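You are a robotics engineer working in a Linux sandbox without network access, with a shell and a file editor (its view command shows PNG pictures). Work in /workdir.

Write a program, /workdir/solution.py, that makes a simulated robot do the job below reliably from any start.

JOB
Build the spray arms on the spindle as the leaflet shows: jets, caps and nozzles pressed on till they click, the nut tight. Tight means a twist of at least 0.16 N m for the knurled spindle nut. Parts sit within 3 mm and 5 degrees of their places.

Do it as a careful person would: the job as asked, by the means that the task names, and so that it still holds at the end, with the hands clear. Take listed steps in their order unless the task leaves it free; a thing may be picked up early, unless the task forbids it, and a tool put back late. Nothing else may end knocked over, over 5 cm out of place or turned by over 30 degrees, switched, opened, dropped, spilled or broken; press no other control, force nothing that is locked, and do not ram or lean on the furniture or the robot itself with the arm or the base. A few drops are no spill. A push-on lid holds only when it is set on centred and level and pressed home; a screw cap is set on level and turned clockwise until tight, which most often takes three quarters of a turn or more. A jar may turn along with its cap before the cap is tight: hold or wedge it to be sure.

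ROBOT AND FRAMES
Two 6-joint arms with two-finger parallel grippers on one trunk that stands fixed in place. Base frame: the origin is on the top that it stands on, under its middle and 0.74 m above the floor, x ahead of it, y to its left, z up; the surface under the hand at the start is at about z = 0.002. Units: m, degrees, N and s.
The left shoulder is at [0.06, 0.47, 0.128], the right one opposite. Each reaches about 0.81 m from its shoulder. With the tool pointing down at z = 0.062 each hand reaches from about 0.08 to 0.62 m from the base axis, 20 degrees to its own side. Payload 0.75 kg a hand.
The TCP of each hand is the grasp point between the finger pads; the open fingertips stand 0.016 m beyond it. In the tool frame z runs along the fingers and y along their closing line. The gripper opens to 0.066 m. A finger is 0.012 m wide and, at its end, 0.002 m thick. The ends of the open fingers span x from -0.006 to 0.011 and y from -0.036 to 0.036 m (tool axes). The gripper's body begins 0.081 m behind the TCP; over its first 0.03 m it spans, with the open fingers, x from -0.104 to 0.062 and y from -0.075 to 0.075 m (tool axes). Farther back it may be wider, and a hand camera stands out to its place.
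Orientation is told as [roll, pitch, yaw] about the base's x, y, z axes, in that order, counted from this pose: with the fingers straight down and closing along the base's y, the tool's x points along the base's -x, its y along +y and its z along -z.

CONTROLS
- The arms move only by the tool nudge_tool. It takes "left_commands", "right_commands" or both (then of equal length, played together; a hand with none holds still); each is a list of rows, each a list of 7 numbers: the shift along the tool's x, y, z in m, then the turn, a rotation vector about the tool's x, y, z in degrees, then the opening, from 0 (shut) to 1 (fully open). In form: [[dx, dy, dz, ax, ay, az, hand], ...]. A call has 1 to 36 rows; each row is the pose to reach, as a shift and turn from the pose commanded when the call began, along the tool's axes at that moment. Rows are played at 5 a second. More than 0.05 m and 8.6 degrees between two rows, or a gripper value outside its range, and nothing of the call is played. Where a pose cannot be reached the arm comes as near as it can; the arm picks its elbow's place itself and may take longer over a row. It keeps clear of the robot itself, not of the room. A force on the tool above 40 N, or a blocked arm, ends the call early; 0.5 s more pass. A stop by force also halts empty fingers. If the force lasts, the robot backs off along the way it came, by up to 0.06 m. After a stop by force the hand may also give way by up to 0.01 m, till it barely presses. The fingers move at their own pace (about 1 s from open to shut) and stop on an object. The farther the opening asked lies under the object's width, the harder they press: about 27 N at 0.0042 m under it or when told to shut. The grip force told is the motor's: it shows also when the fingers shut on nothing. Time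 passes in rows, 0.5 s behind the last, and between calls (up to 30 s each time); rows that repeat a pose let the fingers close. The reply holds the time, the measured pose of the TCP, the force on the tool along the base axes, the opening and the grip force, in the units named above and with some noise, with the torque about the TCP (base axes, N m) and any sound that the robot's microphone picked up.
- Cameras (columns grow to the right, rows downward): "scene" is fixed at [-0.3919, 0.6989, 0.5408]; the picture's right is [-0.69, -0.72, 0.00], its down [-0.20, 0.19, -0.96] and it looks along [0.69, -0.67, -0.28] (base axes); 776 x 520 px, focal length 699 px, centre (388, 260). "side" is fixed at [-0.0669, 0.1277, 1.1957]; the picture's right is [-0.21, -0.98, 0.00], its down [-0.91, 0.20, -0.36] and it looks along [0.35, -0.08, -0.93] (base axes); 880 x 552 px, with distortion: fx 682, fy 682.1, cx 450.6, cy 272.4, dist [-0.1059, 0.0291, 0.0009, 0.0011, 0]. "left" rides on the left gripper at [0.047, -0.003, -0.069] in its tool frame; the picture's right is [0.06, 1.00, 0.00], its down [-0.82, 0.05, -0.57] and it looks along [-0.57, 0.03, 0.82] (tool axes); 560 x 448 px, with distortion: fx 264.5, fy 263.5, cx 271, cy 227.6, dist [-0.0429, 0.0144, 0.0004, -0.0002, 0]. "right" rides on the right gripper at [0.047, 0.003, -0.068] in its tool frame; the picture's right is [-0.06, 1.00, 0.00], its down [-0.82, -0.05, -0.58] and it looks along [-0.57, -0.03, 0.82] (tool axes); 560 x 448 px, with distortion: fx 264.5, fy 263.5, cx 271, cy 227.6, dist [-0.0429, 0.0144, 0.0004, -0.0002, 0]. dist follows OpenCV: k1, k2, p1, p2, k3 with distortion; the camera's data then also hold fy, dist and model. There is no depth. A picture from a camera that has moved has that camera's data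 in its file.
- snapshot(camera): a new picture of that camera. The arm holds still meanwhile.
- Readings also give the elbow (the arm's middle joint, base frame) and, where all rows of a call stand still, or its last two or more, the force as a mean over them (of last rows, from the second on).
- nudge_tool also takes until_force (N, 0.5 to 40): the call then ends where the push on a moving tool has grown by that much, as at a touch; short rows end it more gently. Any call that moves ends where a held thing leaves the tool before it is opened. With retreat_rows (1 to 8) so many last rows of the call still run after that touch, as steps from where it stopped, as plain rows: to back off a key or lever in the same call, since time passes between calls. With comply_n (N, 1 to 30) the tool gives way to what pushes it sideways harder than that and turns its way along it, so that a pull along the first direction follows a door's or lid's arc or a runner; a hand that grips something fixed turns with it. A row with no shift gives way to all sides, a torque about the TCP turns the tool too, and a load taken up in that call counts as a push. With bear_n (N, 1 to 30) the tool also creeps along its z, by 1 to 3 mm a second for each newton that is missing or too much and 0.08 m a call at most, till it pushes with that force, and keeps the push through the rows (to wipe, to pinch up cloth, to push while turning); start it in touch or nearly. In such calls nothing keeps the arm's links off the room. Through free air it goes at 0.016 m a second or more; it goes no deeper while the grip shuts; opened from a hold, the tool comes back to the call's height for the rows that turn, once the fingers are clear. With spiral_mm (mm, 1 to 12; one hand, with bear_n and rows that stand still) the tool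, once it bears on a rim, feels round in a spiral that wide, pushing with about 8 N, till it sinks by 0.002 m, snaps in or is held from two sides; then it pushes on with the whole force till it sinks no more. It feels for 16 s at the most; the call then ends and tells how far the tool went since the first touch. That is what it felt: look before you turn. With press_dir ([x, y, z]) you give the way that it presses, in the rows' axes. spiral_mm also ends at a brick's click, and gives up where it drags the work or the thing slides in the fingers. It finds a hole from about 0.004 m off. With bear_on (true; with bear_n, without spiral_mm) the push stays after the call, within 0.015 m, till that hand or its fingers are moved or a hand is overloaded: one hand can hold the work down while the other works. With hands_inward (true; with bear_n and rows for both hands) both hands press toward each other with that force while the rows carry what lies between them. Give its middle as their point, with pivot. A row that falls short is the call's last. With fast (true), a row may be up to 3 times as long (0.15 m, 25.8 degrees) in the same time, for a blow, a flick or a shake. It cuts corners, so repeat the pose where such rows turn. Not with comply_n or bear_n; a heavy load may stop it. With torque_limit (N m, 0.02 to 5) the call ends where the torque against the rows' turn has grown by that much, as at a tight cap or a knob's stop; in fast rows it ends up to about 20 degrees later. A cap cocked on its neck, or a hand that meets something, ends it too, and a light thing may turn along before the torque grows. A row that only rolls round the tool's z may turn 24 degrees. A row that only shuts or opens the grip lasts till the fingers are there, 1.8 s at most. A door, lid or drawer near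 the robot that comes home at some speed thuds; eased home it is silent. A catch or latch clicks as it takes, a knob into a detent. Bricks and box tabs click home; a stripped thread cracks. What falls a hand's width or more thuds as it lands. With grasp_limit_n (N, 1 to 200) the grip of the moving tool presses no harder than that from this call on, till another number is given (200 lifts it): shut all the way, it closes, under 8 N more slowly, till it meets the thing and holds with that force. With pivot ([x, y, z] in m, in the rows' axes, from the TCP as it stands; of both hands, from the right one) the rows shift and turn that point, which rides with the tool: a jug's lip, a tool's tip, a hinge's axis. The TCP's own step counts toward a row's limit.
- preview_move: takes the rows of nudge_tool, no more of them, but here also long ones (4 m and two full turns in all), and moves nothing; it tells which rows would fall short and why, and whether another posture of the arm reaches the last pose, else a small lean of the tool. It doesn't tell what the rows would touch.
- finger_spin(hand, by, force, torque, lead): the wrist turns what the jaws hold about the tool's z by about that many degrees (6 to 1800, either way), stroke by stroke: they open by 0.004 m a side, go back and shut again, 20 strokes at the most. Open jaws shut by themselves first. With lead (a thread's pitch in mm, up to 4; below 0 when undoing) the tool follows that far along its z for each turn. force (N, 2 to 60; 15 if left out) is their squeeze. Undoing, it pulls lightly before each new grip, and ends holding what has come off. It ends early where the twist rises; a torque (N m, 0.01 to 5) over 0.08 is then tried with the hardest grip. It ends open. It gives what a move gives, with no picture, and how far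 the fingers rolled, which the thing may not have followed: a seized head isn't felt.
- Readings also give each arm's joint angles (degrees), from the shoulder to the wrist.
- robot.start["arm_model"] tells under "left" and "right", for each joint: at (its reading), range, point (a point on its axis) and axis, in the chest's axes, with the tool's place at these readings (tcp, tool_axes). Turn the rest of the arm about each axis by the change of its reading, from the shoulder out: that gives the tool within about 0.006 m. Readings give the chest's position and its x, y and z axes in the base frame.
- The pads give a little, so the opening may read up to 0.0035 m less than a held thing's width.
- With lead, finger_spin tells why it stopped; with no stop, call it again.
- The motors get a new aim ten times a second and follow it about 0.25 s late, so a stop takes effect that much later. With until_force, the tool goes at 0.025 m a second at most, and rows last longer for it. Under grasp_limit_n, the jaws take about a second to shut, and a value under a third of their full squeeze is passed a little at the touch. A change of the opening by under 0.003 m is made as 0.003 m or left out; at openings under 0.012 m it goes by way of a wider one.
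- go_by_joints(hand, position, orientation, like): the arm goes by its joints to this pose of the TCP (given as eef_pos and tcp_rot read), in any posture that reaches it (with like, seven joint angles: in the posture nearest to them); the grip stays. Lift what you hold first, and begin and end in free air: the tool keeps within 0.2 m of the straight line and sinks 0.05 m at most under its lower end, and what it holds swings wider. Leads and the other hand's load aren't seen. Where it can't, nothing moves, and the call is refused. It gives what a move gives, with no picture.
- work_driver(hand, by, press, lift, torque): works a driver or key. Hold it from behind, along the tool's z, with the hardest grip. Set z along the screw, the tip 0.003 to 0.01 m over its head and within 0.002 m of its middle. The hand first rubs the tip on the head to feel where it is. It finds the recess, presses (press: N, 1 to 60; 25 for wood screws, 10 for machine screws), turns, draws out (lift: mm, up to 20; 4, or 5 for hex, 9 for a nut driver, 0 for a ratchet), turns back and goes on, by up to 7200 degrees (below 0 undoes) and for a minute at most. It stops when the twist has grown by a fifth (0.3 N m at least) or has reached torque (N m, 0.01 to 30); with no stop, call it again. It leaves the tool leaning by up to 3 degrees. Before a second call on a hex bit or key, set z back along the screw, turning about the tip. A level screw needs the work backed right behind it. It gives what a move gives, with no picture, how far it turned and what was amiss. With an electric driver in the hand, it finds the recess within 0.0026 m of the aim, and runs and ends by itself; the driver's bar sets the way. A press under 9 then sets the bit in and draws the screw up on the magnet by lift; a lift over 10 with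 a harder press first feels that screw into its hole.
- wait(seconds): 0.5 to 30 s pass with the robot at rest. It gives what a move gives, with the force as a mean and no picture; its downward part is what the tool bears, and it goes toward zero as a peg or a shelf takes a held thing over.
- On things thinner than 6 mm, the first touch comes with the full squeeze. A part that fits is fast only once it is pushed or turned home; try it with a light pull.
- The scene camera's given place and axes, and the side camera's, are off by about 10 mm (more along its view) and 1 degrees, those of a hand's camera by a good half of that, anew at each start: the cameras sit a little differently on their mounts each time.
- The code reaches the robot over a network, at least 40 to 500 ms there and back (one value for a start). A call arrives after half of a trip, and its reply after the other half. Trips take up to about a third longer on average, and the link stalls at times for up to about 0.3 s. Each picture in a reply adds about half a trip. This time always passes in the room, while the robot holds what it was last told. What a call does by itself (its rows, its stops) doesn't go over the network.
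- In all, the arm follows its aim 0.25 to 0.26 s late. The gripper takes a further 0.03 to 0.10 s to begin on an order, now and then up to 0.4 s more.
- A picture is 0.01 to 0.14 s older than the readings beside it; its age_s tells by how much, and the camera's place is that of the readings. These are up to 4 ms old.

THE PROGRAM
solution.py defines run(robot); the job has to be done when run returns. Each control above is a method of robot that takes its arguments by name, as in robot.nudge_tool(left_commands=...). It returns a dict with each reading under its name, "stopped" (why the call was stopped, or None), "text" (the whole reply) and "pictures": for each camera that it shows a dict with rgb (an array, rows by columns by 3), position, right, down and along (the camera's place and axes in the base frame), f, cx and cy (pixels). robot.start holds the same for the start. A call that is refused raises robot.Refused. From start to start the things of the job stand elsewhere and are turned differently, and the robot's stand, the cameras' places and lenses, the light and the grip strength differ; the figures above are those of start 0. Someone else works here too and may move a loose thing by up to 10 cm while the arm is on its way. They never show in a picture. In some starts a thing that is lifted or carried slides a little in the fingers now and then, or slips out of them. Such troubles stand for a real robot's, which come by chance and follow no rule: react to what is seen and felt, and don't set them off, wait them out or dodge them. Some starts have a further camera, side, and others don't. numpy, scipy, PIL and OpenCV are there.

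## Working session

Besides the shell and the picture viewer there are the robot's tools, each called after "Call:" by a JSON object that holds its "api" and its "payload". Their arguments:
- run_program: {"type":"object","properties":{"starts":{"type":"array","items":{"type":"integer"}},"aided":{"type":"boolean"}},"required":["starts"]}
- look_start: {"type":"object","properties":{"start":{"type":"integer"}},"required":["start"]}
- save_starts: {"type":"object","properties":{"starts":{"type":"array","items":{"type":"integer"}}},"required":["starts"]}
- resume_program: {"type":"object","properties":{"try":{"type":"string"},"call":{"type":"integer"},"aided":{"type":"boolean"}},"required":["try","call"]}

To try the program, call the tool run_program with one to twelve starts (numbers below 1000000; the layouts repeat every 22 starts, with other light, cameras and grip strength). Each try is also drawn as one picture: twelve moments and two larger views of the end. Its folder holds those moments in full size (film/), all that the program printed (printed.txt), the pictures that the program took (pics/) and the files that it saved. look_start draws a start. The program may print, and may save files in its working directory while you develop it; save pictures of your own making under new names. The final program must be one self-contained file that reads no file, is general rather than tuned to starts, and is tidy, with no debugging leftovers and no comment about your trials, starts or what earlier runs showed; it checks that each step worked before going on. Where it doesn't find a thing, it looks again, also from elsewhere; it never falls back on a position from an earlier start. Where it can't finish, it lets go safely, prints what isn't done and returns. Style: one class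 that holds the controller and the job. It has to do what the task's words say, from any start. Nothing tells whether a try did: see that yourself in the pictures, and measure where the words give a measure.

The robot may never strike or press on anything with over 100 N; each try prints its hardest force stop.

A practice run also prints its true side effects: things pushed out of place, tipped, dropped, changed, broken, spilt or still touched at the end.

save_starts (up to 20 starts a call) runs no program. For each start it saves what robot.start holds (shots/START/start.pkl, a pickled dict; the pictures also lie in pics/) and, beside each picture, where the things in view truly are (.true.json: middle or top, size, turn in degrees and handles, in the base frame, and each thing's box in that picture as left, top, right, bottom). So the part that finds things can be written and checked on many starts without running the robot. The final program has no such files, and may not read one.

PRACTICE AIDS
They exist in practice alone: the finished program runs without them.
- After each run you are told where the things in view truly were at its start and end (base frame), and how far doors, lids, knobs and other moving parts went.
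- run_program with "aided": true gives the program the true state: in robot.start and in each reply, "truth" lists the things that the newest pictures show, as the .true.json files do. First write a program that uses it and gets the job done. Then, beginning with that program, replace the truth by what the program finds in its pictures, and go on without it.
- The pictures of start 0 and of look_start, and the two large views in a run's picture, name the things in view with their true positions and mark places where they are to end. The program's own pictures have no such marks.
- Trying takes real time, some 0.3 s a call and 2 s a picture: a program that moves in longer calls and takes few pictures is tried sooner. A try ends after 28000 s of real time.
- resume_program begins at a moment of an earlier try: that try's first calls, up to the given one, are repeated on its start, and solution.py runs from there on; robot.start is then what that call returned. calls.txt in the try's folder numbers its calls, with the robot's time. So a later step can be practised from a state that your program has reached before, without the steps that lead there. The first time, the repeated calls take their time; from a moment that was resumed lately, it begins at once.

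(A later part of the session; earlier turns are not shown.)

Call:
{"api": "run_program", "payload": {"starts": [88,89,90,91,92,93,94,95,96,97,98,99]}}

```text
start 88: the program ran to its end; ended at 1459 s after 1030 calls; force stops 1, the hardest at 40 N; side effects: none; picture: runs/037_start88/film.png
truly, at the start (base frame, m): bearing ring middle [0.211, -0.231, 0.007], turned -126.0 degrees; wash arm middle [0.475, -0.066, 0.015], turned -91.0 degrees; spacer sleeve middle [0.293, -0.477, 0.013], turned -52.0 degrees; bearing ring middle [0.238, -0.326, 0.008], turned 7.0 degrees; rinse arm middle [0.475, -0.368, 0.017], turned -92.0 degrees; thrust washer middle [0.236, -0.405, 0.007], turned 174.0 degrees; drive jet middle [0.211, -0.075, 0.009], turned 97.0 degrees; wash jet middle [0.394, -0.095, 0.011], turned 148.0 degrees; wash jet middle [0.303, -0.006, 0.011], turned -33.0 degrees; wash jet middle [0.419, -0.028, 0.011], turned 136.0 degrees; wash jet middle [0.421, -0.24, 0.011], turned 100.0 degrees; drive jet middle [0.357, 0.043, 0.011], turned 156.0 degrees; flushing cap middle [0.422, -0.303, 0.01], turned -104.0 degrees; flushing cap middle [0.281, -0.062, 0.01], turned -111.0 degrees; rinse nozzle middle [0.249, -0.512, 0.011], turned -17.0 degrees; rinse nozzle middle [0.163, -0.159, 0.009], turned 106.0 degrees
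truly, at the end (base frame, m): bearing ring middle [0.342, -0.23, 0.048], turned -123.0 degrees; wash arm middle [0.342, -0.23, 0.067], turned -90.0 degrees; spacer sleeve middle [0.342, -0.23, 0.091], turned -51.0 degrees; bearing ring middle [0.342, -0.23, 0.108], turned 1.0 degrees; rinse arm middle [0.342, -0.23, 0.129], turned 179.0 degrees; thrust washer middle [0.342, -0.23, 0.148], turned 176.0 degrees; drive jet middle [0.342, -0.118, 0.081], turned 97.0 degrees; wash jet middle [0.342, -0.15, 0.081], turned -122.0 degrees; wash jet middle [0.342, -0.31, 0.081], turned 57.0 degrees; wash jet middle [0.342, -0.182, 0.081], turned 46.0 degrees; wash jet middle [0.342, -0.278, 0.081], turned 159.0 degrees; drive jet middle [0.341, -0.342, 0.081], turned 114.0 degrees; flushing cap middle [0.341, -0.376, 0.08], turned -105.0 degrees; flushing cap middle [0.343, -0.084, 0.08], turned -111.0 degrees; rinse nozzle middle [0.288, -0.229, 0.138], turned 70.0 degrees; rinse nozzle middle [0.242, -0.229, 0.138], turned -162.0 degrees
The spray arms are built.

start 89: the program ran to its end; ended at 1460 s after 983 calls; force stops 0; side effects: none; picture: runs/037_start89/film.png
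truly, at the start (base frame, m): bearing ring middle [0.397, -0.41, 0.008], turned 86.0 degrees; wash arm middle [0.477, -0.084, 0.015], turned -92.0 degrees; spacer sleeve middle [0.246, -0.282, 0.013], turned -122.0 degrees; bearing ring middle [0.282, -0.078, 0.008], turned 144.0 degrees; rinse arm middle [0.494, -0.382, 0.017], turned -88.0 degrees; thrust washer middle [0.41, -0.154, 0.007], turned 167.0 degrees; drive jet middle [0.348, 0.074, 0.011], turned -144.0 degrees; wash jet middle [0.436, -0.361, 0.011], turned 95.0 degrees; wash jet middle [0.152, -0.023, 0.009], turned -154.0 degrees; wash jet middle [0.172, -0.074, 0.009], turned 131.0 degrees; wash jet middle [0.372, 0.009, 0.011], turned 54.0 degrees; drive jet middle [0.216, -0.027, 0.009], turned -68.0 degrees; flushing cap middle [0.29, 0.015, 0.01], turned -127.0 degrees; flushing cap middle [0.283, -0.147, 0.01], turned -49.0 degrees; rinse nozzle middle [0.177, -0.223, 0.009], turned 62.0 degrees; rinse nozzle middle [0.279, -0.365, 0.011], turned -127.0 degrees
truly, at the end (base frame, m): bearing ring middle [0.342, -0.23, 0.108], turned 72.0 degrees; wash arm middle [0.342, -0.23, 0.067], turned -89.0 degrees; spacer sleeve middle [0.342, -0.23, 0.091], turned -122.0 degrees; bearing ring middle [0.342, -0.23, 0.048], turned 137.0 degrees; rinse arm middle [0.342, -0.23, 0.129], turned -2.0 degrees; thrust washer middle [0.342, -0.23, 0.148], turned 169.0 degrees; drive jet middle [0.343, -0.342, 0.081], turned 178.0 degrees; wash jet middle [0.343, -0.278, 0.081], turned -174.0 degrees; wash jet middle [0.341, -0.15, 0.081], turned -63.0 degrees; wash jet middle [0.342, -0.182, 0.081], turned 43.0 degrees; wash jet middle [0.343, -0.31, 0.081], turned 145.0 degrees; drive jet middle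 [0.341, -0.118, 0.081], turned -67.0 degrees; flushing cap middle [0.344, -0.376, 0.08], turned -126.0 degrees; flushing cap middle [0.341, -0.084, 0.08], turned -48.0 degrees; rinse nozzle middle [0.442, -0.233, 0.137], turned 156.0 degrees; rinse nozzle middle [0.397, -0.232, 0.138], turned -38.0 degrees
Trouble: the wash arm has slipped out of the fingers
The spray arms are built.

start 90: the program ran to its end; ended at 1293 s after 912 calls; force stops 0; side effects: none; picture: runs/037_start90/film.png
truly, at the start (base frame, m): bearing ring middle [0.352, -0.414, 0.008], turned -130.0 degrees; wash arm middle [0.465, -0.033, 0.015], turned -89.0 degrees; spacer sleeve middle [0.173, -0.117, 0.011], turned 92.0 degrees; bearing ring middle [0.147, -0.202, 0.006], turned -17.0 degrees; rinse arm middle [0.485, -0.381, 0.017], turned -90.0 degrees; thrust washer middle [0.284, -0.365, 0.007], turned 36.0 degrees; drive jet middle [0.237, -0.175, 0.011], turned -153.0 degrees; wash jet middle [0.235, -0.098, 0.011], turned -47.0 degrees; wash jet middle [0.306, 0.006, 0.011], turned -134.0 degrees; wash jet middle [0.274, -0.133, 0.011], turned -97.0 degrees; wash jet middle [0.057, -0.089, 0.009], turned 54.0 degrees; drive jet middle [0.303, 0.057, 0.011], turned 10.0 degrees; flushing cap middle [0.214, -0.226, 0.008], turned 157.0 degrees; flushing cap middle [0.244, 0.045, 0.01], turned -89.0 degrees; rinse nozzle middle [0.304, -0.516, 0.011], turned 114.0 degrees; rinse nozzle middle [0.217, -0.288, 0.009], turned -22.0 degrees
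truly, at the end (base frame, m): bearing ring middle [0.342, -0.23, 0.048], turned -87.0 degrees; wash arm middle [0.342, -0.23, 0.067], turned -89.0 degrees; spacer sleeve middle [0.342, -0.23, 0.091], turned 92.0 degrees; bearing ring middle [0.342, -0.23, 0.108], turned -7.0 degrees; rinse arm middle [0.342, -0.23, 0.129], turned 0.0 degrees; thrust washer middle [0.343, -0.23, 0.148], turned 37.0 degrees; drive jet middle [0.344, -0.342, 0.081], turned -153.0 degrees; wash jet middle [0.341, -0.15, 0.081], turned 44.0 degrees; wash jet middle [0.341, -0.182, 0.081], turned 153.0 degrees; wash jet middle [0.343, -0.278, 0.081], turned -6.0 degrees; wash jet middle [0.344, -0.31, 0.081], turned 165.0 degrees; drive jet middle [0.34, -0.118, 0.081], turned 11.0 degrees; flushing cap middle [0.34, -0.084, 0.08], turned 159.0 degrees; flushing cap middle [0.345, -0.376, 0.08], turned -88.0 degrees; rinse nozzle middle [0.397, -0.23, 0.138], turned -159.0 degrees; rinse nozzle middle [0.442, -0.23, 0.137], turned 69.0 degrees
Trouble: the wash jet has shifted in the fingers
The spray arms are built.

start 91: the program ran to its end; ended at 1402 s after 1036 calls; force stops 0; side effects: none; picture: runs/037_start91/film.png
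truly, at the start (base frame, m): bearing ring middle [0.251, -0.091, 0.008], turned -68.0 degrees; wash arm middle [0.485, -0.062, 0.015], turned -90.0 degrees; spacer sleeve middle [0.221, -0.3, 0.013], turned -148.0 degrees; bearing ring middle [0.275, -0.513, 0.008], turned -12.0 degrees; rinse arm middle [0.484, -0.358, 0.017], turned -91.0 degrees; thrust washer middle [0.37, -0.383, 0.007], turned -107.0 degrees; drive jet middle [0.175, -0.193, 0.009], turned -67.0 degrees; wash jet middle [0.251, -0.018, 0.011], turned -3.0 degrees; wash jet middle [0.171, -0.067, 0.009], turned 170.0 degrees; wash jet middle [0.217, -0.031, 0.01], turned -93.0 degrees; wash jet middle [0.393, -0.086, 0.011], turned 59.0 degrees; drive jet middle [0.22, -0.25, 0.01], turned -15.0 degrees; flushing cap middle [0.39, 0.008, 0.01], turned 25.0 degrees; flushing cap middle [0.264, -0.203, 0.01], turned 80.0 degrees; rinse nozzle middle [0.147, -0.303, 0.009], turned 23.0 degrees; rinse nozzle middle [0.425, -0.122, 0.011], turned -20.0 degrees
truly, at the end (base frame, m): bearing ring middle [0.342, -0.23, 0.048], turned -78.0 degrees; wash arm middle [0.342, -0.23, 0.067], turned -89.0 degrees; spacer sleeve middle [0.342, -0.23, 0.091], turned -147.0 degrees; bearing ring middle [0.342, -0.23, 0.108], turned -11.0 degrees; rinse arm middle [0.342, -0.23, 0.129], turned 179.0 degrees; thrust washer middle [0.341, -0.23, 0.148], turned -74.0 degrees; drive jet middle [0.341, -0.118, 0.081], turned -67.0 degrees; wash jet middle [0.343, -0.278, 0.081], turned 89.0 degrees; wash jet middle [0.343, -0.31, 0.081], turned -99.0 degrees; wash jet middle [0.342, -0.182, 0.081], turned 177.0 degrees; wash jet middle [0.341, -0.15, 0.081], turned 150.0 degrees; drive jet middle [0.344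, -0.342, 0.081], turned -95.0 degrees; flushing cap middle [0.344, -0.376, 0.08], turned 25.0 degrees; flushing cap middle [0.34, -0.084, 0.08], turned 71.0 degrees; rinse nozzle middle [0.397, -0.231, 0.138], turned 111.0 degrees; rinse nozzle middle [0.287, -0.229, 0.137], turned 72.0 degrees
The spray arms are built.

start 92: the program ran to its end; ended at 1519 s after 1097 calls; force stops 1, the hardest at 40 N; side effects: none; picture: runs/037_start92/film.png
truly, at the start (base frame, m): bearing ring middle [0.126, -0.287, 0.006], turned 23.0 degrees; wash arm middle [0.467, -0.063, 0.015], turned -91.0 degrees; spacer sleeve middle [0.257, -0.318, 0.013], turned -124.0 degrees; bearing ring middle [0.149, -0.231, 0.006], turned -170.0 degrees; rinse arm middle [0.471, -0.423, 0.017], turned -82.0 degrees; thrust washer middle [0.354, -0.505, 0.007], turned -124.0 degrees; drive jet middle [0.347, -0.02, 0.011], turned 126.0 degrees; wash jet middle [0.413, -0.245, 0.011], turned -58.0 degrees; wash jet middle [0.216, -0.13, 0.009], turned 117.0 degrees; wash jet middle [0.277, -0.392, 0.011], turned 73.0 degrees; wash jet middle [0.228, -0.018, 0.011], turned -116.0 degrees; drive jet middle [0.384, -0.335, 0.011], turned -146.0 degrees; flushing cap middle [0.183, 0.074, 0.008], turned 85.0 degrees; flushing cap middle [0.412, -0.008, 0.01], turned 11.0 degrees; rinse nozzle middle [0.298, -0.102, 0.011], turned 14.0 degrees; rinse nozzle middle [0.359, -0.405, 0.011], turned 60.0 degrees
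truly, at the end (base frame, m): bearing ring middle [0.342, -0.23, 0.108], turned 26.0 degrees; wash arm middle [0.342, -0.23, 0.067], turned -91.0 degrees; spacer sleeve middle [0.342, -0.23, 0.091], turned -112.0 degrees; bearing ring middle [0.342, -0.23, 0.048], turned -162.0 degrees; rinse arm middle [0.342, -0.23, 0.129], turned 1.0 degrees; thrust washer middle [0.342, -0.23, 0.148], turned -121.0 degrees; drive jet middle [0.34, -0.342, 0.081], turned 123.0 degrees; wash jet middle [0.343, -0.15, 0.081], turned 40.0 degrees; wash jet middle [0.343, -0.182, 0.081], turned 22.0 degrees; wash jet middle [0.341, -0.31, 0.081], turned 162.0 degrees; wash jet middle [0.341, -0.278, 0.081], turned -27.0 degrees; drive jet middle [0.344, -0.118, 0.081], turned -147.0 degrees; flushing cap middle [0.339, -0.376, 0.08], turned 84.0 degrees; flushing cap middle [0.345, -0.084, 0.08], turned 11.0 degrees; rinse nozzle middle [0.242, -0.231, 0.138], turned -129.0 degrees; rinse nozzle middle [0.442, -0.229, 0.138], turned -162.0 degrees
Trouble: the rinse nozzle has shifted in the fingers
The spray arms are built.

start 93: the program ran to its end; ended at 1780 s after 1177 calls; force stops 0; side effects: none; picture: runs/037_start93/film.png
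truly, at the start (base frame, m): bearing ring middle [0.412, -0.058, 0.008], turned -174.0 degrees; wash arm middle [0.485, -0.062, 0.015], turned -90.0 degrees; spacer sleeve middle [0.312, -0.408, 0.013], turned -166.0 degrees; bearing ring middle [0.195, -0.177, 0.006], turned -116.0 degrees; rinse arm middle [0.482, -0.393, 0.017], turned -89.0 degrees; thrust washer middle [0.171, -0.3, 0.005], turned 18.0 degrees; drive jet middle [0.357, -0.069, 0.011], turned 16.0 degrees; wash jet middle [0.245, -0.292, 0.011], turned 70.0 degrees; wash jet middle [0.306, 0.029, 0.011], turned 93.0 degrees; wash jet middle [0.124, -0.025, 0.009], turned -122.0 degrees; wash jet middle [0.373, -0.006, 0.011], turned -141.0 degrees; drive jet middle [0.409, 0.033, 0.011], turned -176.0 degrees; flushing cap middle [0.255, -0.183, 0.01], turned 104.0 degrees; flushing cap middle [0.254, -0.368, 0.01], turned -158.0 degrees; rinse nozzle middle [0.202, -0.355, 0.009], turned 94.0 degrees; rinse nozzle middle [0.383, -0.119, 0.011], turned -93.0 degrees
truly, at the end (base frame, m): bearing ring middle [0.342, -0.23, 0.108], turned -166.0 degrees; wash arm middle [0.342, -0.23, 0.067], turned -90.0 degrees; spacer sleeve middle [0.342, -0.23, 0.091], turned -178.0 degrees; bearing ring middle [0.342, -0.23, 0.048], turned -111.0 degrees; rinse arm middle [0.342, -0.23, 0.129], turned 1.0 degrees; thrust washer middle [0.342, -0.231, 0.148], turned 19.0 degrees; drive jet middle [0.343, -0.118, 0.081], turned -64.0 degrees; wash jet middle [0.343, -0.15, 0.081], turned 161.0 degrees; wash jet middle [0.342, -0.182, 0.081], turned 15.0 degrees; wash jet middle [0.342, -0.31, 0.081], turned -52.0 degrees; wash jet middle [0.342, -0.278, 0.081], turned -63.0 degrees; drive jet middle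 [0.341, -0.342, 0.081], turned 164.0 degrees; flushing cap middle [0.343, -0.084, 0.08], turned 105.0 degrees; flushing cap middle [0.341, -0.376, 0.08], turned -157.0 degrees; rinse nozzle middle [0.287, -0.231, 0.138], turned -162.0 degrees; rinse nozzle middle [0.397, -0.229, 0.137], turned -7.0 degrees
Trouble: the rinse nozzle has shifted in the fingers
The spray arms are built.

start 94: the program ran to its end; ended at 1663 s after 1000 calls; force stops 0; side effects: none; picture: runs/037_start94/film.png
truly, at the start (base frame, m): bearing ring middle [0.154, -0.002, 0.006], turned -114.0 degrees; wash arm middle [0.48, -0.034, 0.015], turned -88.0 degrees; spacer sleeve middle [0.332, -0.013, 0.013], turned -138.0 degrees; bearing ring middle [0.223, -0.094, 0.008], turned 131.0 degrees; rinse arm middle [0.467, -0.365, 0.017], turned -100.0 degrees; thrust washer middle [0.218, -0.392, 0.006], turned -7.0 degrees; drive jet middle [0.287, -0.018, 0.011], turned -103.0 degrees; wash jet middle [0.184, -0.215, 0.009], turned 144.0 degrees; wash jet middle [0.397, -0.089, 0.011], turned -113.0 degrees; wash jet middle [0.388, -0.138, 0.011], turned -136.0 degrees; wash jet middle [0.22, -0.183, 0.01], turned -174.0 degrees; drive jet middle [0.384, -0.029, 0.011], turned -70.0 degrees; flushing cap middle [0.286, -0.104, 0.01], turned 45.0 degrees; flushing cap middle [0.273, -0.319, 0.01], turned -52.0 degrees; rinse nozzle middle [0.343, -0.444, 0.011], turned -72.0 degrees; rinse nozzle middle [0.215, -0.499, 0.009], turned -92.0 degrees
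truly, at the end (base frame, m): bearing ring middle [0.342, -0.23, 0.048], turned -106.0 degrees; wash arm middle [0.342, -0.23, 0.067], turned -89.0 degrees; spacer sleeve middle [0.342, -0.23, 0.091], turned -142.0 degrees; bearing ring middle [0.342, -0.23, 0.108], turned -111.0 degrees; rinse arm middle [0.342, -0.23, 0.129], turned 178.0 degrees; thrust washer middle [0.342, -0.23, 0.148], turned -7.0 degrees; drive jet middle [0.343, -0.342, 0.081], turned -106.0 degrees; wash jet middle [0.343, -0.278, 0.081], turned -126.0 degrees; wash jet middle [0.343, -0.31, 0.081], turned 146.0 degrees; wash jet middle [0.341, -0.15, 0.081], turned -47.0 degrees; wash jet middle [0.342, -0.182, 0.081], turned -164.0 degrees; drive jet middle [0.341, -0.118, 0.081], turned -69.0 degrees; flushing cap middle [0.34, -0.084, 0.08], turned 43.0 degrees; flushing cap middle [0.344, -0.376, 0.08], turned -52.0 degrees; rinse nozzle middle [0.242, -0.227, 0.138], turned 69.0 degrees; rinse nozzle middle [0.442, -0.233, 0.138], turned -13.0 degrees
Trouble: the wash arm does not sit right in the fingers
The spray arms are built.

start 95: the program ran to its end; ended at 1666 s after 1161 calls; force stops 1, the hardest at 40 N; side effects: none; picture: runs/037_start95/film.png
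truly, at the start (base frame, m): bearing ring middle [0.162, -0.082, 0.006], turned -81.0 degrees; wash arm middle [0.485, -0.062, 0.015], turned -90.0 degrees; spacer sleeve middle [0.217, -0.04, 0.012], turned 171.0 degrees; bearing ring middle [0.42, -0.196, 0.008], turned -16.0 degrees; rinse arm middle [0.485, -0.38, 0.017], turned -90.0 degrees; thrust washer middle [0.326, -0.449, 0.007], turned 35.0 degrees; drive jet middle [0.379, 0.101, 0.011], turned -18.0 degrees; wash jet middle [0.098, -0.062, 0.009], turned -106.0 degrees; wash jet middle [0.408, -0.125, 0.011], turned 87.0 degrees; wash jet middle [0.41, -0.344, 0.011], turned 46.0 degrees; wash jet middle [0.386, -0.054, 0.011], turned -129.0 degrees; drive jet middle [0.228, -0.246, 0.011], turned 106.0 degrees; flushing cap middle [0.269, -0.336, 0.01], turned -32.0 degrees; flushing cap middle [0.219, -0.164, 0.01], turned 59.0 degrees; rinse nozzle middle [0.32, -0.498, 0.011], turned -60.0 degrees; rinse nozzle middle [0.397, -0.534, 0.011], turned -127.0 degrees
truly, at the end (base frame, m): bearing ring middle [0.342, -0.23, 0.108], turned -78.0 degrees; wash arm middle [0.342, -0.23, 0.067], turned -89.0 degrees; spacer sleeve middle [0.342, -0.23, 0.091], turned 174.0 degrees; bearing ring middle [0.342, -0.23, 0.048], turned -14.0 degrees; rinse arm middle [0.342, -0.23, 0.129], turned 179.0 degrees; thrust washer middle [0.342, -0.23, 0.148], turned -5.0 degrees; drive jet middle [0.343, -0.342, 0.081], turned -72.0 degrees; wash jet middle [0.343, -0.31, 0.081], turned -19.0 degrees; wash jet middle [0.342, -0.182, 0.081], turned -53.0 degrees; wash jet middle [0.343, -0.278, 0.081], turned -23.0 degrees; wash jet middle [0.341, -0.15, 0.081], turned -33.0 degrees; drive jet middle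 [0.341, -0.118, 0.081], turned 125.0 degrees; flushing cap middle [0.344, -0.376, 0.08], turned -30.0 degrees; flushing cap middle [0.341, -0.084, 0.08], turned 59.0 degrees; rinse nozzle middle [0.397, -0.231, 0.137], turned 20.0 degrees; rinse nozzle middle [0.288, -0.229, 0.138], turned -34.0 degrees
Trouble: the wash arm is no longer where it was
The spray arms are built.

start 96: the program ran to its end; ended at 1395 s after 990 calls; force stops 0; side effects: none; picture: runs/037_start96/film.png
truly, at the start (base frame, m): bearing ring middle [0.184, -0.074, 0.006], turned -79.0 degrees; wash arm middle [0.479, -0.079, 0.015], turned -91.0 degrees; spacer sleeve middle [0.233, -0.077, 0.013], turned -101.0 degrees; bearing ring middle [0.124, -0.34, 0.006], turned -125.0 degrees; rinse arm middle [0.489, -0.38, 0.017], turned -93.0 degrees; thrust washer middle [0.326, -0.448, 0.007], turned 112.0 degrees; drive jet middle [0.401, -0.349, 0.011], turned -126.0 degrees; wash jet middle [0.211, -0.139, 0.009], turned 153.0 degrees; wash jet middle [0.427, -0.244, 0.011], turned -58.0 degrees; wash jet middle [0.209, -0.315, 0.009], turned -53.0 degrees; wash jet middle [0.193, -0.22, 0.009], turned -168.0 degrees; drive jet middle [0.24, -0.19, 0.011], turned 55.0 degrees; flushing cap middle [0.313, 0.069, 0.01], turned 88.0 degrees; flushing cap middle [0.109, -0.083, 0.008], turned 66.0 degrees; rinse nozzle middle [0.44, -0.438, 0.011], turned 81.0 degrees; rinse nozzle middle [0.252, -0.366, 0.011], turned -125.0 degrees
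truly, at the end (base frame, m): bearing ring middle [0.342, -0.23, 0.048], turned -69.0 degrees; wash arm middle [0.342, -0.23, 0.067], turned -90.0 degrees; spacer sleeve middle [0.342, -0.23, 0.091], turned -100.0 degrees; bearing ring middle [0.342, -0.23, 0.108], turned -177.0 degrees; rinse arm middle [0.342, -0.23, 0.129], turned -180.0 degrees; thrust washer middle [0.342, -0.23, 0.148], turned 73.0 degrees; drive jet middle [0.342, -0.118, 0.081], turned 45.0 degrees; wash jet middle [0.342, -0.278, 0.081], turned -106.0 degrees; wash jet middle [0.342, -0.182, 0.081], turned -165.0 degrees; wash jet middle [0.342, -0.15, 0.081], turned 38.0 degrees; wash jet middle [0.342, -0.31, 0.081], turned -75.0 degrees; drive jet middle [0.343, -0.342, 0.081], turned 47.0 degrees; flushing cap middle [0.342, -0.084, 0.08], turned 150.0 degrees; flushing cap middle [0.343, -0.376, 0.08], turned 68.0 degrees; rinse nozzle middle [0.287, -0.23, 0.137], turned 166.0 degrees; rinse nozzle middle [0.397, -0.23, 0.137], turned -35.0 degrees
Trouble: the wash arm does not sit right in the fingers
The spray arms are built.

start 97: the program ran to its end; ended at 1482 s after 1043 calls; force stops 0; side effects: none; picture: runs/037_start97/film.png
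truly, at the start (base frame, m): bearing ring middle [0.258, -0.136, 0.008], turned -35.0 degrees; wash arm middle [0.485, -0.062, 0.015], turned -90.0 degrees; spacer sleeve middle [0.252, -0.191, 0.013], turned -126.0 degrees; bearing ring middle [0.238, -0.505, 0.008], turned -160.0 degrees; rinse arm middle [0.485, -0.38, 0.017], turned -90.0 degrees; thrust washer middle [0.436, -0.279, 0.007], turned 77.0 degrees; drive jet middle [0.237, -0.402, 0.011], turned 114.0 degrees; wash jet middle [0.109, -0.254, 0.009], turned 1.0 degrees; wash jet middle [0.307, 0.075, 0.011], turned 155.0 degrees; wash jet middle [0.368, -0.454, 0.011], turned -122.0 degrees; wash jet middle [0.334, 0.036, 0.011], turned -81.0 degrees; drive jet middle [0.277, 0.021, 0.011], turned 151.0 degrees; flushing cap middle [0.426, -0.144, 0.01], turned 88.0 degrees; flushing cap middle [0.305, -0.058, 0.01], turned 50.0 degrees; rinse nozzle middle [0.234, -0.456, 0.011], turned 118.0 degrees; rinse nozzle middle [0.212, -0.306, 0.009], turned 166.0 degrees
truly, at the end (base frame, m): bearing ring middle [0.342, -0.23, 0.108], turned -37.0 degrees; wash arm middle [0.342, -0.23, 0.067], turned -90.0 degrees; spacer sleeve middle [0.342, -0.23, 0.091], turned -126.0 degrees; bearing ring middle [0.342, -0.23, 0.048], turned -162.0 degrees; rinse arm middle [0.342, -0.23, 0.129], turned 179.0 degrees; thrust washer middle [0.342, -0.23, 0.148], turned 73.0 degrees; drive jet middle [0.343, -0.118, 0.081], turned 111.0 degrees; wash jet middle [0.343, -0.15, 0.081], turned 89.0 degrees; wash jet middle [0.342, -0.278, 0.081], turned -165.0 degrees; wash jet middle [0.342, -0.182, 0.081], turned 165.0 degrees; wash jet middle [0.342, -0.31, 0.081], turned 8.0 degrees; drive jet middle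 [0.341, -0.342, 0.081], turned 150.0 degrees; flushing cap middle [0.341, -0.376, 0.08], turned 86.0 degrees; flushing cap middle [0.343, -0.084, 0.08], turned 59.0 degrees; rinse nozzle middle [0.397, -0.231, 0.138], turned -159.0 degrees; rinse nozzle middle [0.443, -0.231, 0.139], turned -25.0 degrees
Trouble: the spindle nut is no longer where it was
The spray arms are built.

start 98: the program ran to its end; ended at 1561 s after 1062 calls; force stops 0; side effects: none; picture: runs/037_start98/film.png
truly, at the start (base frame, m): bearing ring middle [0.263, -0.276, 0.008], turned 25.0 degrees; wash arm middle [0.485, -0.062, 0.015], turned -90.0 degrees; spacer sleeve middle [0.398, -0.122, 0.013], turned 58.0 degrees; bearing ring middle [0.27, -0.352, 0.008], turned -86.0 degrees; rinse arm middle [0.462, -0.37, 0.017], turned 77.0 degrees; thrust washer middle [0.202, -0.093, 0.005], turned 63.0 degrees; drive jet middle [0.435, -0.184, 0.011], turned 119.0 degrees; wash jet middle [0.263, -0.008, 0.011], turned 0.0 degrees; wash jet middle [0.294, -0.126, 0.011], turned -173.0 degrees; wash jet middle [0.417, 0.123, 0.011], turned -10.0 degrees; wash jet middle [0.226, 0.074, 0.011], turned 141.0 degrees; drive jet middle [0.255, -0.087, 0.011], turned -8.0 degrees; flushing cap middle [0.413, 0.017, 0.01], turned -81.0 degrees; flushing cap middle [0.355, 0.033, 0.01], turned -57.0 degrees; rinse nozzle middle [0.161, -0.31, 0.009], turned 42.0 degrees; rinse nozzle middle [0.325, -0.037, 0.011], turned -92.0 degrees
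truly, at the end (base frame, m): bearing ring middle [0.342, -0.23, 0.048], turned 24.0 degrees; wash arm middle [0.342, -0.23, 0.067], turned -91.0 degrees; spacer sleeve middle [0.342, -0.23, 0.091], turned -110.0 degrees; bearing ring middle [0.342, -0.23, 0.108], turned -97.0 degrees; rinse arm middle [0.342, -0.23, 0.129], turned 0.0 degrees; thrust washer middle [0.342, -0.23, 0.148], turned 64.0 degrees; drive jet middle [0.341, -0.342, 0.081], turned 118.0 degrees; wash jet middle [0.343, -0.182, 0.081], turned -91.0 degrees; wash jet middle [0.343, -0.15, 0.081], turned -81.0 degrees; wash jet middle [0.342, -0.278, 0.081], turned 28.0 degrees; wash jet middle [0.341, -0.31, 0.081], turned -130.0 degrees; drive jet middle [0.343, -0.118, 0.081], turned -8.0 degrees; flushing cap middle [0.34, -0.376, 0.08], turned 28.0 degrees; flushing cap middle [0.344, -0.084, 0.08], turned -55.0 degrees; rinse nozzle middle [0.397, -0.23, 0.138], turned 130.0 degrees; rinse nozzle middle [0.442, -0.231, 0.138], turned -15.0 degrees
Trouble: the bearing ring is no longer where it was
The spray arms are built.

start 99: the program ran to its end; ended at 1554 s after 997 calls; force stops 0; side effects: none; picture: runs/037_start99/film.png
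truly, at the start (base frame, m): bearing ring middle [0.403, -0.139, 0.008], turned -70.0 degrees; wash arm middle [0.491, -0.04, 0.015], turned -88.0 degrees; spacer sleeve middle [0.379, -0.393, 0.013], turned 164.0 degrees; bearing ring middle [0.421, -0.241, 0.008], turned -80.0 degrees; rinse arm middle [0.437, -0.406, 0.017], turned -89.0 degrees; thrust washer middle [0.202, -0.337, 0.005], turned 81.0 degrees; drive jet middle [0.306, 0.05, 0.011], turned 154.0 degrees; wash jet middle [0.225, -0.22, 0.011], turned 116.0 degrees; wash jet middle [0.097, -0.09, 0.009], turned -163.0 degrees; wash jet middle [0.271, -0.162, 0.011], turned 120.0 degrees; wash jet middle [0.207, -0.178, 0.009], turned -137.0 degrees; drive jet middle [0.331, -0.017, 0.011], turned 168.0 degrees; flushing cap middle [0.417, -0.057, 0.01], turned 2.0 degrees; flushing cap middle [0.429, 0.036, 0.01], turned 46.0 degrees; rinse nozzle middle [0.231, -0.284, 0.011], turned 125.0 degrees; rinse nozzle middle [0.271, -0.358, 0.011], turned -47.0 degrees
truly, at the end (base frame, m): bearing ring middle [0.342, -0.23, 0.108], turned 118.0 degrees; wash arm middle [0.342, -0.23, 0.067], turned -90.0 degrees; spacer sleeve middle [0.342, -0.23, 0.091], turned 166.0 degrees; bearing ring middle [0.342, -0.23, 0.048], turned -68.0 degrees; rinse arm middle [0.342, -0.23, 0.129], turned 0.0 degrees; thrust washer middle [0.342, -0.23, 0.148], turned 82.0 degrees; drive jet middle [0.341, -0.342, 0.081], turned 155.0 degrees; wash jet middle [0.341, -0.278, 0.081], turned -172.0 degrees; wash jet middle [0.342, -0.182, 0.081], turned 105.0 degrees; wash jet middle [0.342, -0.15, 0.081], turned -149.0 degrees; wash jet middle [0.341, -0.31, 0.081], turned -47.0 degrees; drive jet middle [0.343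, -0.118, 0.081], turned 166.0 degrees; flushing cap middle [0.343, -0.084, 0.08], turned 1.0 degrees; flushing cap middle [0.34, -0.376, 0.08], turned -5.0 degrees; rinse nozzle middle [0.442, -0.23, 0.138], turned -158.0 degrees; rinse nozzle middle [0.287, -0.23, 0.137], turned 46.0 degrees
The spray arms are built.
```

```bash
cd /workdir; cp solution.py old/solution_037.py; rm -rf old/src037; cp -r src old/src037; ls runs/037_start88; head -5 runs/037_start88/calls.txt; grep -c . runs/037_start88/calls.txt; cat tools.py | head -60
```

```text
calls.txt
debug.txt
film
film.png
log.pkl
looks.pkl
pics
printed.txt
solution.py
states
trace.pkl
1 0.9 s go_by_joints
2 3.3 s nudge_tool
3 4.5 s wait
4 4.7 s snapshot
5 6.6 s nudge_tool
1030
import numpy as np, cv2, pickle, json, glob
from PIL import Image
def load(s): return pickle.load(open(f'/workdir/shots/{s}/start.pkl','rb'))
def truth(s):
    out=[]
    for f in sorted(glob.glob(f'/workdir/shots/{s}/pics/*.true.json')):
        for t in json.load(open(f))['things']:
            if not any(o['name']==t['name'] and o.get('centre')==t.get('centre') for o in out): out.append(t)
    return out
def crop(src,box,scale,dst):
    im=Image.open(src).convert('RGB').crop(box)
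    im=im.resize((int(im.width*scale),int(im.height*scale)),Image.LANCZOS); im.save(dst)
def sheet(files,cols,dst,scale=1.0,labels=None):
    ims=[cv2.imread(f) if isinstance(f,str) else f for f in files]
    ims=[cv2.resize(i,None,fx=scale,fy=scale,interpolation=cv2.INTER_AREA if scale<1 else cv2.INTER_CUBIC) for i in ims]
    h=max(i.shape[0] for i in ims); w=max(i.shape[1] for i in ims)
    rows=(len(ims)+cols-1)//cols
    S=np.zeros((rows*h,cols*w,3),np.uint8)
    for k,i in enumerate(ims):
        r,c=divmod(k,cols); S[r*h:r*h+i.shape[0],c*w:c*w+i.shape[1]]=i
        if labels: cv2.putText(S,str(labels[k]),(c*w+4,r*h+16),cv2.FONT_HERSHEY_SIMPLEX,0.55,(0,255,255),2)
    cv2.imwrite(dst,S)
def readlog(run):
    out=[]
    with open(f'/workdir/runs/{run}/log.pkl','rb') as f:
        while True:
            try: out.append(pickle.load(f))
            except Exception: break
    return out
def rgb(p): return cv2.imdecode(np.frombuffer(p['png'],np.uint8),1)[:,:,::-1].copy()
```

```bash
cd /workdir; cat src/1_head.py src/2_arm.py src/8_control.py
```

```text
"""Builds the dishwasher's spray arms on their spindle, with the right hand and its camera."""
import heapq
from functools import partial
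from itertools import combinations
from types import SimpleNamespace

import cv2
import numpy as np
from scipy.ndimage import maximum_filter
from scipy.spatial import cKDTree
from scipy.spatial.transform import Rotation

MM, DEG = 0.001, np.pi / 180
UP = np.array([0.0, 0.0, 1.0])


class Trouble(Exception):
    """A step has not worked."""


class Hopeless(Trouble):
    """A step cannot work, however often it is tried."""


# ---------------------------------------------------------------- poses

def turn(vector):
    """Rotation matrix of a rotation vector (rad)."""
    return cv2.Rodrigues(np.array(vector, float))[0]


def turn_vector(rotation):
    return Rotation.from_matrix(rotation).as_rotvec()


def pose(position=(0, 0, 0), rotation=None):
    """4 x 4 pose."""
    result = np.eye(4)
    result[:3, 3] = position
    if rotation is not None:
        result[:3, :3] = rotation
    return result


def carry(frame, points):
    """Points given in a frame, told in that frame's parent."""
    return np.asarray(points) @ frame[:3, :3].T + frame[:3, 3]


def inverse(frame):
    return pose(-frame[:3, :3].T @ frame[:3, 3], frame[:3, :3].T)


def lifted(frame, height):
    return pose(height * UP) @ frame


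def heading(frame):
    """Turn of a frame about the vertical, by its y axis."""
    return np.arctan2(-frame[0, 1], frame[1, 1])


def wrapped(angle, period=2 * np.pi):
    return (angle + period / 2) % period - period / 2


def flat_distance(a, b):
    return np.hypot(a[0] - b[0], a[1] - b[1])


# ---------------------------------------------------------------- an arm, told from its shoulder

SHOULDERS = {"right": np.array([0.06, -0.47, 0.128]), "left": np.array([0.06, 0.47, 0.128])}
ELBOW_SET, UPPER_ARM, FOREARM, HAND = 0.05955, 0.3, 0.3, 0.2
LINKS = np.array([[0, 0, 0], [0, 0, 0], [ELBOW_SET, 0, UPPER_ARM], [0, 0, 0], [0, 0, FOREARM], [0, 0, 0]])
JOINT_AXES = np.array([[0, 0, 1], [0, 1, 0], [0, 1, 0], [0, 0, 1], [0, 1, 0], [0, 0, 1.0]])
JOINT_RANGE = np.array([[-170, -95, 24, -160, 12, -170], [170, 67, 174, 160, 122, 170]]) * DEG
STIFFNESS = np.array([150.0, 265.0, 227.0, 30.0, 37.0, 10.0])  # N m / rad
DOWNWARD = np.diag([-1.0, 1.0, -1.0])
TIPS = np.array([4, 0, 17]) * MM  # the point between the fingers' ends, in the tool frame
FULL_OPENING = 66 * MM


def chain(joints):
    """The tool's pose, and a point and the direction of each joint's axis."""
    rotation, position, points, axes = np.eye(3), np.zeros(3), [], []
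    for link, axis, angle in zip(LINKS, JOINT_AXES, joints):
        position = position + rotation @ link
        points.append(position)
        axes.append(rotation @ axis)
        rotation = rotation @ turn(axis * angle)
    return pose(position + HAND * rotation[:, 2], rotation), np.array(points), np.array(axes)


def joint_angles(tool):
    """The joint angles that give a pose of the tool, elbow up; beyond the reach, those of the stretched arm."""
    x, y, z = tool[:3, 3] - HAND * tool[:3, 2]
    upper, span, slope = np.hypot(ELBOW_SET, UPPER_ARM), np.linalg.norm([x, y, z]), np.arctan2(np.hypot(x, y), z)
    at_shoulder = np.arccos(np.clip((upper ** 2 + span ** 2 - FOREARM ** 2) / (2 * upper * span), -1, 1))
    at_wrist = np.arccos(np.clip((FOREARM ** 2 + span ** 2 - upper ** 2) / (2 * FOREARM * span), -1, 1))
    waist, shoulder = np.arctan2(y, x), slope - at_shoulder - np.arctan2(ELBOW_SET, UPPER_ARM)
    wrist = (turn(waist * UP) @ turn([0, slope + at_wrist, 0])).T @ tool[:3, :3]
    return np.array([waist, shoulder, slope + at_wrist - shoulder, np.arctan2(wrist[1, 2], wrist[0, 2]),
                     np.arccos(np.clip(wrist[2, 2], -1, 1)), np.arctan2(wrist[2, 1], -wrist[2, 0])])


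def own_weight(joints):
    """The torque (N m) that the arm's weight puts on each joint."""
    tool, points, axes = chain(joints)
    torque = np.zeros(6)
    for last, middle, mass in ((1, (points[1] + points[2]) / 2, 0.8), (2, (points[2] + points[4]) / 2, 0.75),
                               (5, points[4] + 0.08 * tool[:3, 2], 0.7)):
        arms = middle - points[:last + 1]
        torque[:last + 1] += 9.8 * mass * (axes[:last + 1, 1] * arms[:, 0] - axes[:last + 1, 0] * arms[:, 1])
    return torque


def point_slopes(joints, point):
    """How a point of the tool moves with each joint: 3 x 6."""
    tool, points, axes = chain(joints)
    return np.cross(axes, carry(tool, point) - points).T


def hand_pose(tips, yaw=0.0, lean=0.0):
    """The tool with its fingers' ends at a point; lean tips the fingers away from the camera's side."""
    rotation = turn(yaw * UP) @ turn([0, -lean, 0]) @ DOWNWARD
    return pose(tips - rotation @ TIPS, rotation)


class Builder:
    """Drives one of the robot's arms, finds the parts with its camera and builds them up."""

    def __init__(self, robot, side):
        self.robot, self.side, self.shoulder, self.helper = robot, side, SHOULDERS[side], None
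        self.base, self.offsets, self.flex = pose(self.shoulder), np.zeros(6), np.zeros(6)
        self.lags = np.array([[-0.14, -0.12, -0.94, -0.24, -0.26, -0.2], [0.1, -0.14, -0.08, 0.22, 0.25, 0.18]]) * DEG
        self.opening = FULL_OPENING
        self.clicks = 0  # parts heard to snap on, less those heard to pop off
        self.note(robot.start)
        picture = robot.start["pictures"][side]
        axes = Rotation.from_matrix(np.array([picture["right"], picture["down"], picture["along"]]).T).as_matrix()
        self.mount = self.told_mount = inverse(self.tool) @ pose(picture["position"], axes)
        self.aim = self.joints
        self.stand, self.held = None, None  # the place of what is held is told in the tool's frame
        self.loose, self.stack, self.fixed, self.planned = [], [], [], []
        self.lost_at, self.empty_spots, self.failed_grips, self.faults = self.tips, [], [], []
        self.clutter, self.free_spots = ROBOT_BASES, np.zeros((0, 3))

    # ------------------------------------------------------------ state of the arm

    def note(self, reply):
        """Take in the readings of a reply."""
        self.reply = reply
        rotation = Rotation.from_euler("xyz", self.reading("tcp_rot"), degrees=True).as_matrix() @ DOWNWARD
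        self.joints = joint_angles(pose(self.reading("eef_pos") - self.shoulder, rotation))
        self.width = self.reading("gripper_width")
        heard = " ".join(line for line in reply["text"].splitlines() if line.startswith("heard"))
        self.clicks += heard.count("snap") + heard.count("click") - heard.count("pop")

    def reading(self, name):
        return self.reply[f"{self.side}_{name}"]

    def true_pose(self, joints):
        return self.base @ chain(joints + self.offsets + self.flex * own_weight(joints))[0]

    def joints_for(self, tool):
        joints = joint_angles(inverse(self.base) @ tool) - self.offsets
        return joints - self.flex * own_weight(joints)

    def reaches(self, tool):
        joints = self.joints_for(tool)
        return np.all(joints > JOINT_RANGE[0]) and np.all(joints < JOINT_RANGE[1])

    @property
    def tool(self):
        return self.true_pose(self.joints)

    @property
    def tips(self):
        return carry(self.tool, TIPS)

    def friction_band(self, joints):
        """How far a joint's aim has to lead for the joint to turn backward, and forward."""
        band = self.lags.copy()
        band[0, 1] -= 0.28 * DEG * own_weight(joints)[1]
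        return band

    # ------------------------------------------------------------ moving

    def rows(self, aims):
        """The rows that lead to these joint aims, as an argument for the robot."""
        shifts = [inverse(chain(self.aim)[0]) @ chain(aim)[0] for aim in aims]
        rows = [[*shift[:3, 3], *turn_vector(shift[:3, :3]) / DEG, min(self.opening / FULL_OPENING, 1)] for shift in shifts]
        return {f"{self.side}_commands": np.array(rows).tolist()}

    def play(self, aims):
        """Lead the motors through these joint aims; False if the robot stopped the move."""
        steps = []
        for before, after in zip([self.aim] + aims, aims):
            step = inverse(chain(before)[0]) @ chain(after)[0]
            count = int(max(np.linalg.norm(step[:3, 3]) / (45 * MM), np.linalg.norm(turn_vector(step[:3, :3])) / (8 * DEG))) + 1
            steps += list(np.linspace(before, after, count + 1)[1:])
        while steps:
            batch, steps = steps[:36], steps[36:]
            self.note(self.robot.nudge_tool(**self.rows(batch)))
            self.aim = batch[-1]
            stopped = self.reply["stopped"] or "out of reach" in self.reply["text"]
            if self.held and not self.opening and not self.grips():
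                raise Trouble(f"the {self.held.kind.name} has slipped out of the fingers")
            if stopped:
                debug("STOP", stopped, self.reading("ft_force"))
                self.relax()
                return False
        return True

    def grips(self):
        return self.width > min(2 * self.held.kind.radius, self.held.kind.height) - 4 * MM

    def relax(self):
        """Set the motors' aim anew, so that the arm rests where it is."""
        self.aim = self.joints + self.friction_band(self.joints).mean(0)
        tool = chain(self.aim)[0]
        angles = Rotation.from_matrix(tool[:3, :3] @ DOWNWARD).as_euler("xyz", degrees=True)
        try:
            self.note(self.robot.go_by_joints(hand=self.side, position=(tool[:3, 3] + self.shoulder).tolist(),
                                              orientation=angles.tolist(), like=self.reading("joint angles")))
        except self.robot.Refused:
            debug("RELAX REFUSED")
            self.aim = self.joints

    def path(self, start, goal, pace):
        """Joint angles that take the fingers' ends along a straight line, as far as their range allows, easing in and out."""
        first, last = self.joints_for(start), self.joints_for(goal)
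        ends = carry(start, TIPS), carry(goal, TIPS)
        swing = max(np.abs(last - first).max(), np.linalg.norm(turn_vector(start[:3, :3].T @ goal[:3, :3])))
        count = int(1.25 * max(np.linalg.norm(ends[1] - ends[0]) / pace, swing / (7 * DEG))) + 1
        shares = np.arange(1, count + 1) / count
        result = []
        for share in shares - np.sin(2 * np.pi * shares) / (10 * np.pi):
            rotation = self.true_pose(first + share * (last - first))[:3, :3]
            joints = self.joints_for(pose(ends[0] + share * (ends[1] - ends[0]) - rotation @ TIPS, rotation))
            result.append(np.minimum(joints, JOINT_RANGE[1]))
        return result

    def move(self, *goals, pace=30 * MM):
        """Go through poses of the tool, leading each joint by what its friction and load take."""
        lead, joints, aims, last = self.aim - self.joints, self.joints, [], np.zeros(6)
        for start, goal in zip((self.tool,) + goals, goals):
            for ahead in self.path(start, goal, pace):
                change, band = ahead - joints, self.friction_band(ahead)
                lead = lead + np.clip(np.abs(change) / (0.05 * DEG), 0, 1) * (np.where(change > 0, band[1], band[0]) - lead)
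                joints, last = ahead, change if np.abs(change).max() > 0.01 * DEG else last
                aims.append(joints + lead)
        if not self.play(aims):
            raise Trouble("the hand met something")
        for joint in np.flatnonzero(np.abs(last) > 0.3 * DEG):
            self.lags[int(last[joint] > 0), joint] += 0.1 * np.clip(joints[joint] - self.joints[joint], -0.5 * DEG, 0.5 * DEG)

    def settle(self, goal, sideways=2 * MM, upright=2.5 * MM):
        """Come down to a pose, and correct till the fingers' ends are that near it."""
        target, bias = carry(goal, TIPS), np.zeros(3)
        self.move(goal, goal, pace=7 * MM)
        for _ in range(9):
            aside, above = np.linalg.norm(self.miss(TIPS, target)), self.tips[2] - target[2]
            debug("    settle", (self.tips - target) / MM)
            if aside > 4 * MM or above < -upright - 0.4 * MM:
                bias += 0.5 * (target - self.tips)
                self.move(*[lifted(goal, 12 * MM)] * 2, *[pose(bias) @ goal] * 2, pace=4 * MM)
            elif aside > sideways:
                self.slacken()
                self.trim(TIPS, target, 0.7 * sideways)
            elif above < upright or self.sink(above):
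                return
        if np.linalg.norm(self.tips - target) > upright + 2 * MM:
            raise Trouble("the hand does not get to its place")

    def slopes(self, point):
        """How a point of the tool moves with each joint."""
        return self.base[:3, :3] @ point_slopes(self.joints + self.offsets, point)

    def miss(self, point, goal):
        """By how much a point of the tool would miss a goal if the shoulder alone lowered it."""
        gap, arc = goal - carry(self.tool, point), self.slopes(point)[:, 1]
        return (gap - arc * gap[2] / arc[2])[:2]

    def slacken(self):
        """Aim waist, shoulder and elbow at where they are, so that their friction holds them."""
        band = self.friction_band(self.joints)
        lead = np.r_[band[:, 0].mean(), band[1, 1] - 0.4 * DEG, band[:, 2].mean()]
        self.play([np.r_[self.joints[:3] + lead, self.aim[3:]]])

    def trim(self, point, goal, within):
        """Bring a point of the tool over a goal with the wrist alone, shaking its joints free of their friction."""
        for _ in range(6):
            gap = self.miss(point, goal)
            if np.linalg.norm(gap) < within:
                return True
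            slopes, band = self.slopes(point)[:2, 3:5], self.friction_band(self.joints)
            change = np.linalg.solve(slopes, gap)
            loose = np.r_[0, 0, 0, np.abs(change) * np.linalg.norm(slopes, axis=0) > 0.6 * within, 0]
            rest = np.where(loose, self.joints + band.mean(0) + np.r_[0, 0, 0, change, 0], self.aim)
            rest[1] = min(self.aim[1], self.joints[1] + band[1, 1] - 0.4 * DEG)
            self.play([rest + loose * swing * DEG for swing in (0.55, -0.45, 0.35, -0.27, 0.19, -0.1, 0)])
        return False

    def sink(self, depth):
        """Lower the hand with the shoulder alone, so that it keeps its line; True if something holds it up."""
        lever, free = -self.slopes(TIPS)[2, 1], self.friction_band(self.joints)[1, 1]
        start, count = max(self.aim[1], self.joints[1] + free - 0.1 * DEG), int(depth / (2.6 * MM)) + 1
        aims = [np.r_[self.aim[0], start + depth * k / count / lever, self.aim[2:]] for k in range(1, count + 1)]
        self.play(aims + aims[-1:])
        return self.aim[1] - self.joints[1] - free > 0.5 * DEG

    def wiggle(self, angle):
        """Lead the fingers' ends round a small circle with the wrist."""
        self.play([self.aim + angle * np.r_[0, 0, 0, np.cos(phase), np.sin(phase), 0] for phase in np.arange(9) * 60 * DEG] + [self.aim])

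    def bear(self, line, force):
        """Push with about that force (N) straight down the line through a pose; False if the robot stopped it."""
        joints = self.joints_for(lifted(line, self.tips[2] - carry(line, TIPS)[2]))
        band = self.friction_band(joints)
        aim = joints + band.mean(0) - force * self.slopes(TIPS)[2] / STIFFNESS
        aim[1] += (band[1, 1] - band[0, 1]) / 2
        return self.play([(self.aim + aim) / 2, aim, aim])

    def roll(self, angle, step, **limits):
        """Turn the last joint alone to an angle, by that much a row; False if the twist stopped it."""
        count = min(int(abs(angle - self.aim[5]) / step) + 1, 36)
        rows = [[0, 0, 0, 0, 0, turned / DEG, min(self.opening / FULL_OPENING, 1)]
                for turned in np.linspace(0, angle - self.aim[5], count + 1)[1:].tolist()]
        self.note(self.robot.nudge_tool(**{f"{self.side}_commands": rows}, **limits))
        self.aim = np.r_[self.aim[:5], angle]
        return not self.reply["stopped"]

    def set_fingers(self, opening):
        self.opening = opening
        self.play([self.aim])

    # ------------------------------------------------------------ looking

    def look(self):
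        """A view through the hand's camera, once the arm has come to rest."""
        self.note(self.robot.wait(seconds=0.5))
        picture = self.robot.snapshot(camera=self.side)["pictures"][self.side]
        rgb = np.ascontiguousarray(picture["rgb"])
        lens = np.array([[picture["f"], 0, picture["cx"]], [0, picture.get("fy", picture["f"]), picture["cy"]], [0, 0, 1]])
        view = SimpleNamespace(rgb=rgb, lab=cv2.cvtColor(rgb.astype(np.float32) / 255, cv2.COLOR_RGB2Lab), lens=lens,
                               dist=np.array(picture.get("dist", np.zeros(5)), float), joints=self.joints, width=self.width)
        self.placed(view)
        for solid in self.held.shape if self.held else ():
            blot(view.fingers, view, solid, self.tool @ self.held.place)
        view.fingers = cv2.dilate(view.fingers, np.ones((5, 5), np.uint8)) if self.held else view.fingers
        return view

    def placed(self, view):
        """Give a view its camera's place as it is known by now."""
        view.camera, view.fingers = self.true_pose(view.joints) @ self.mount, finger_mask(view, self.mount)
        return view

    def from_hand(self, view):
        """The view, told in the tool's frame."""
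        return SimpleNamespace(**{**vars(view), "camera": self.mount, "fingers": finger_mask(view, self.mount)})
```

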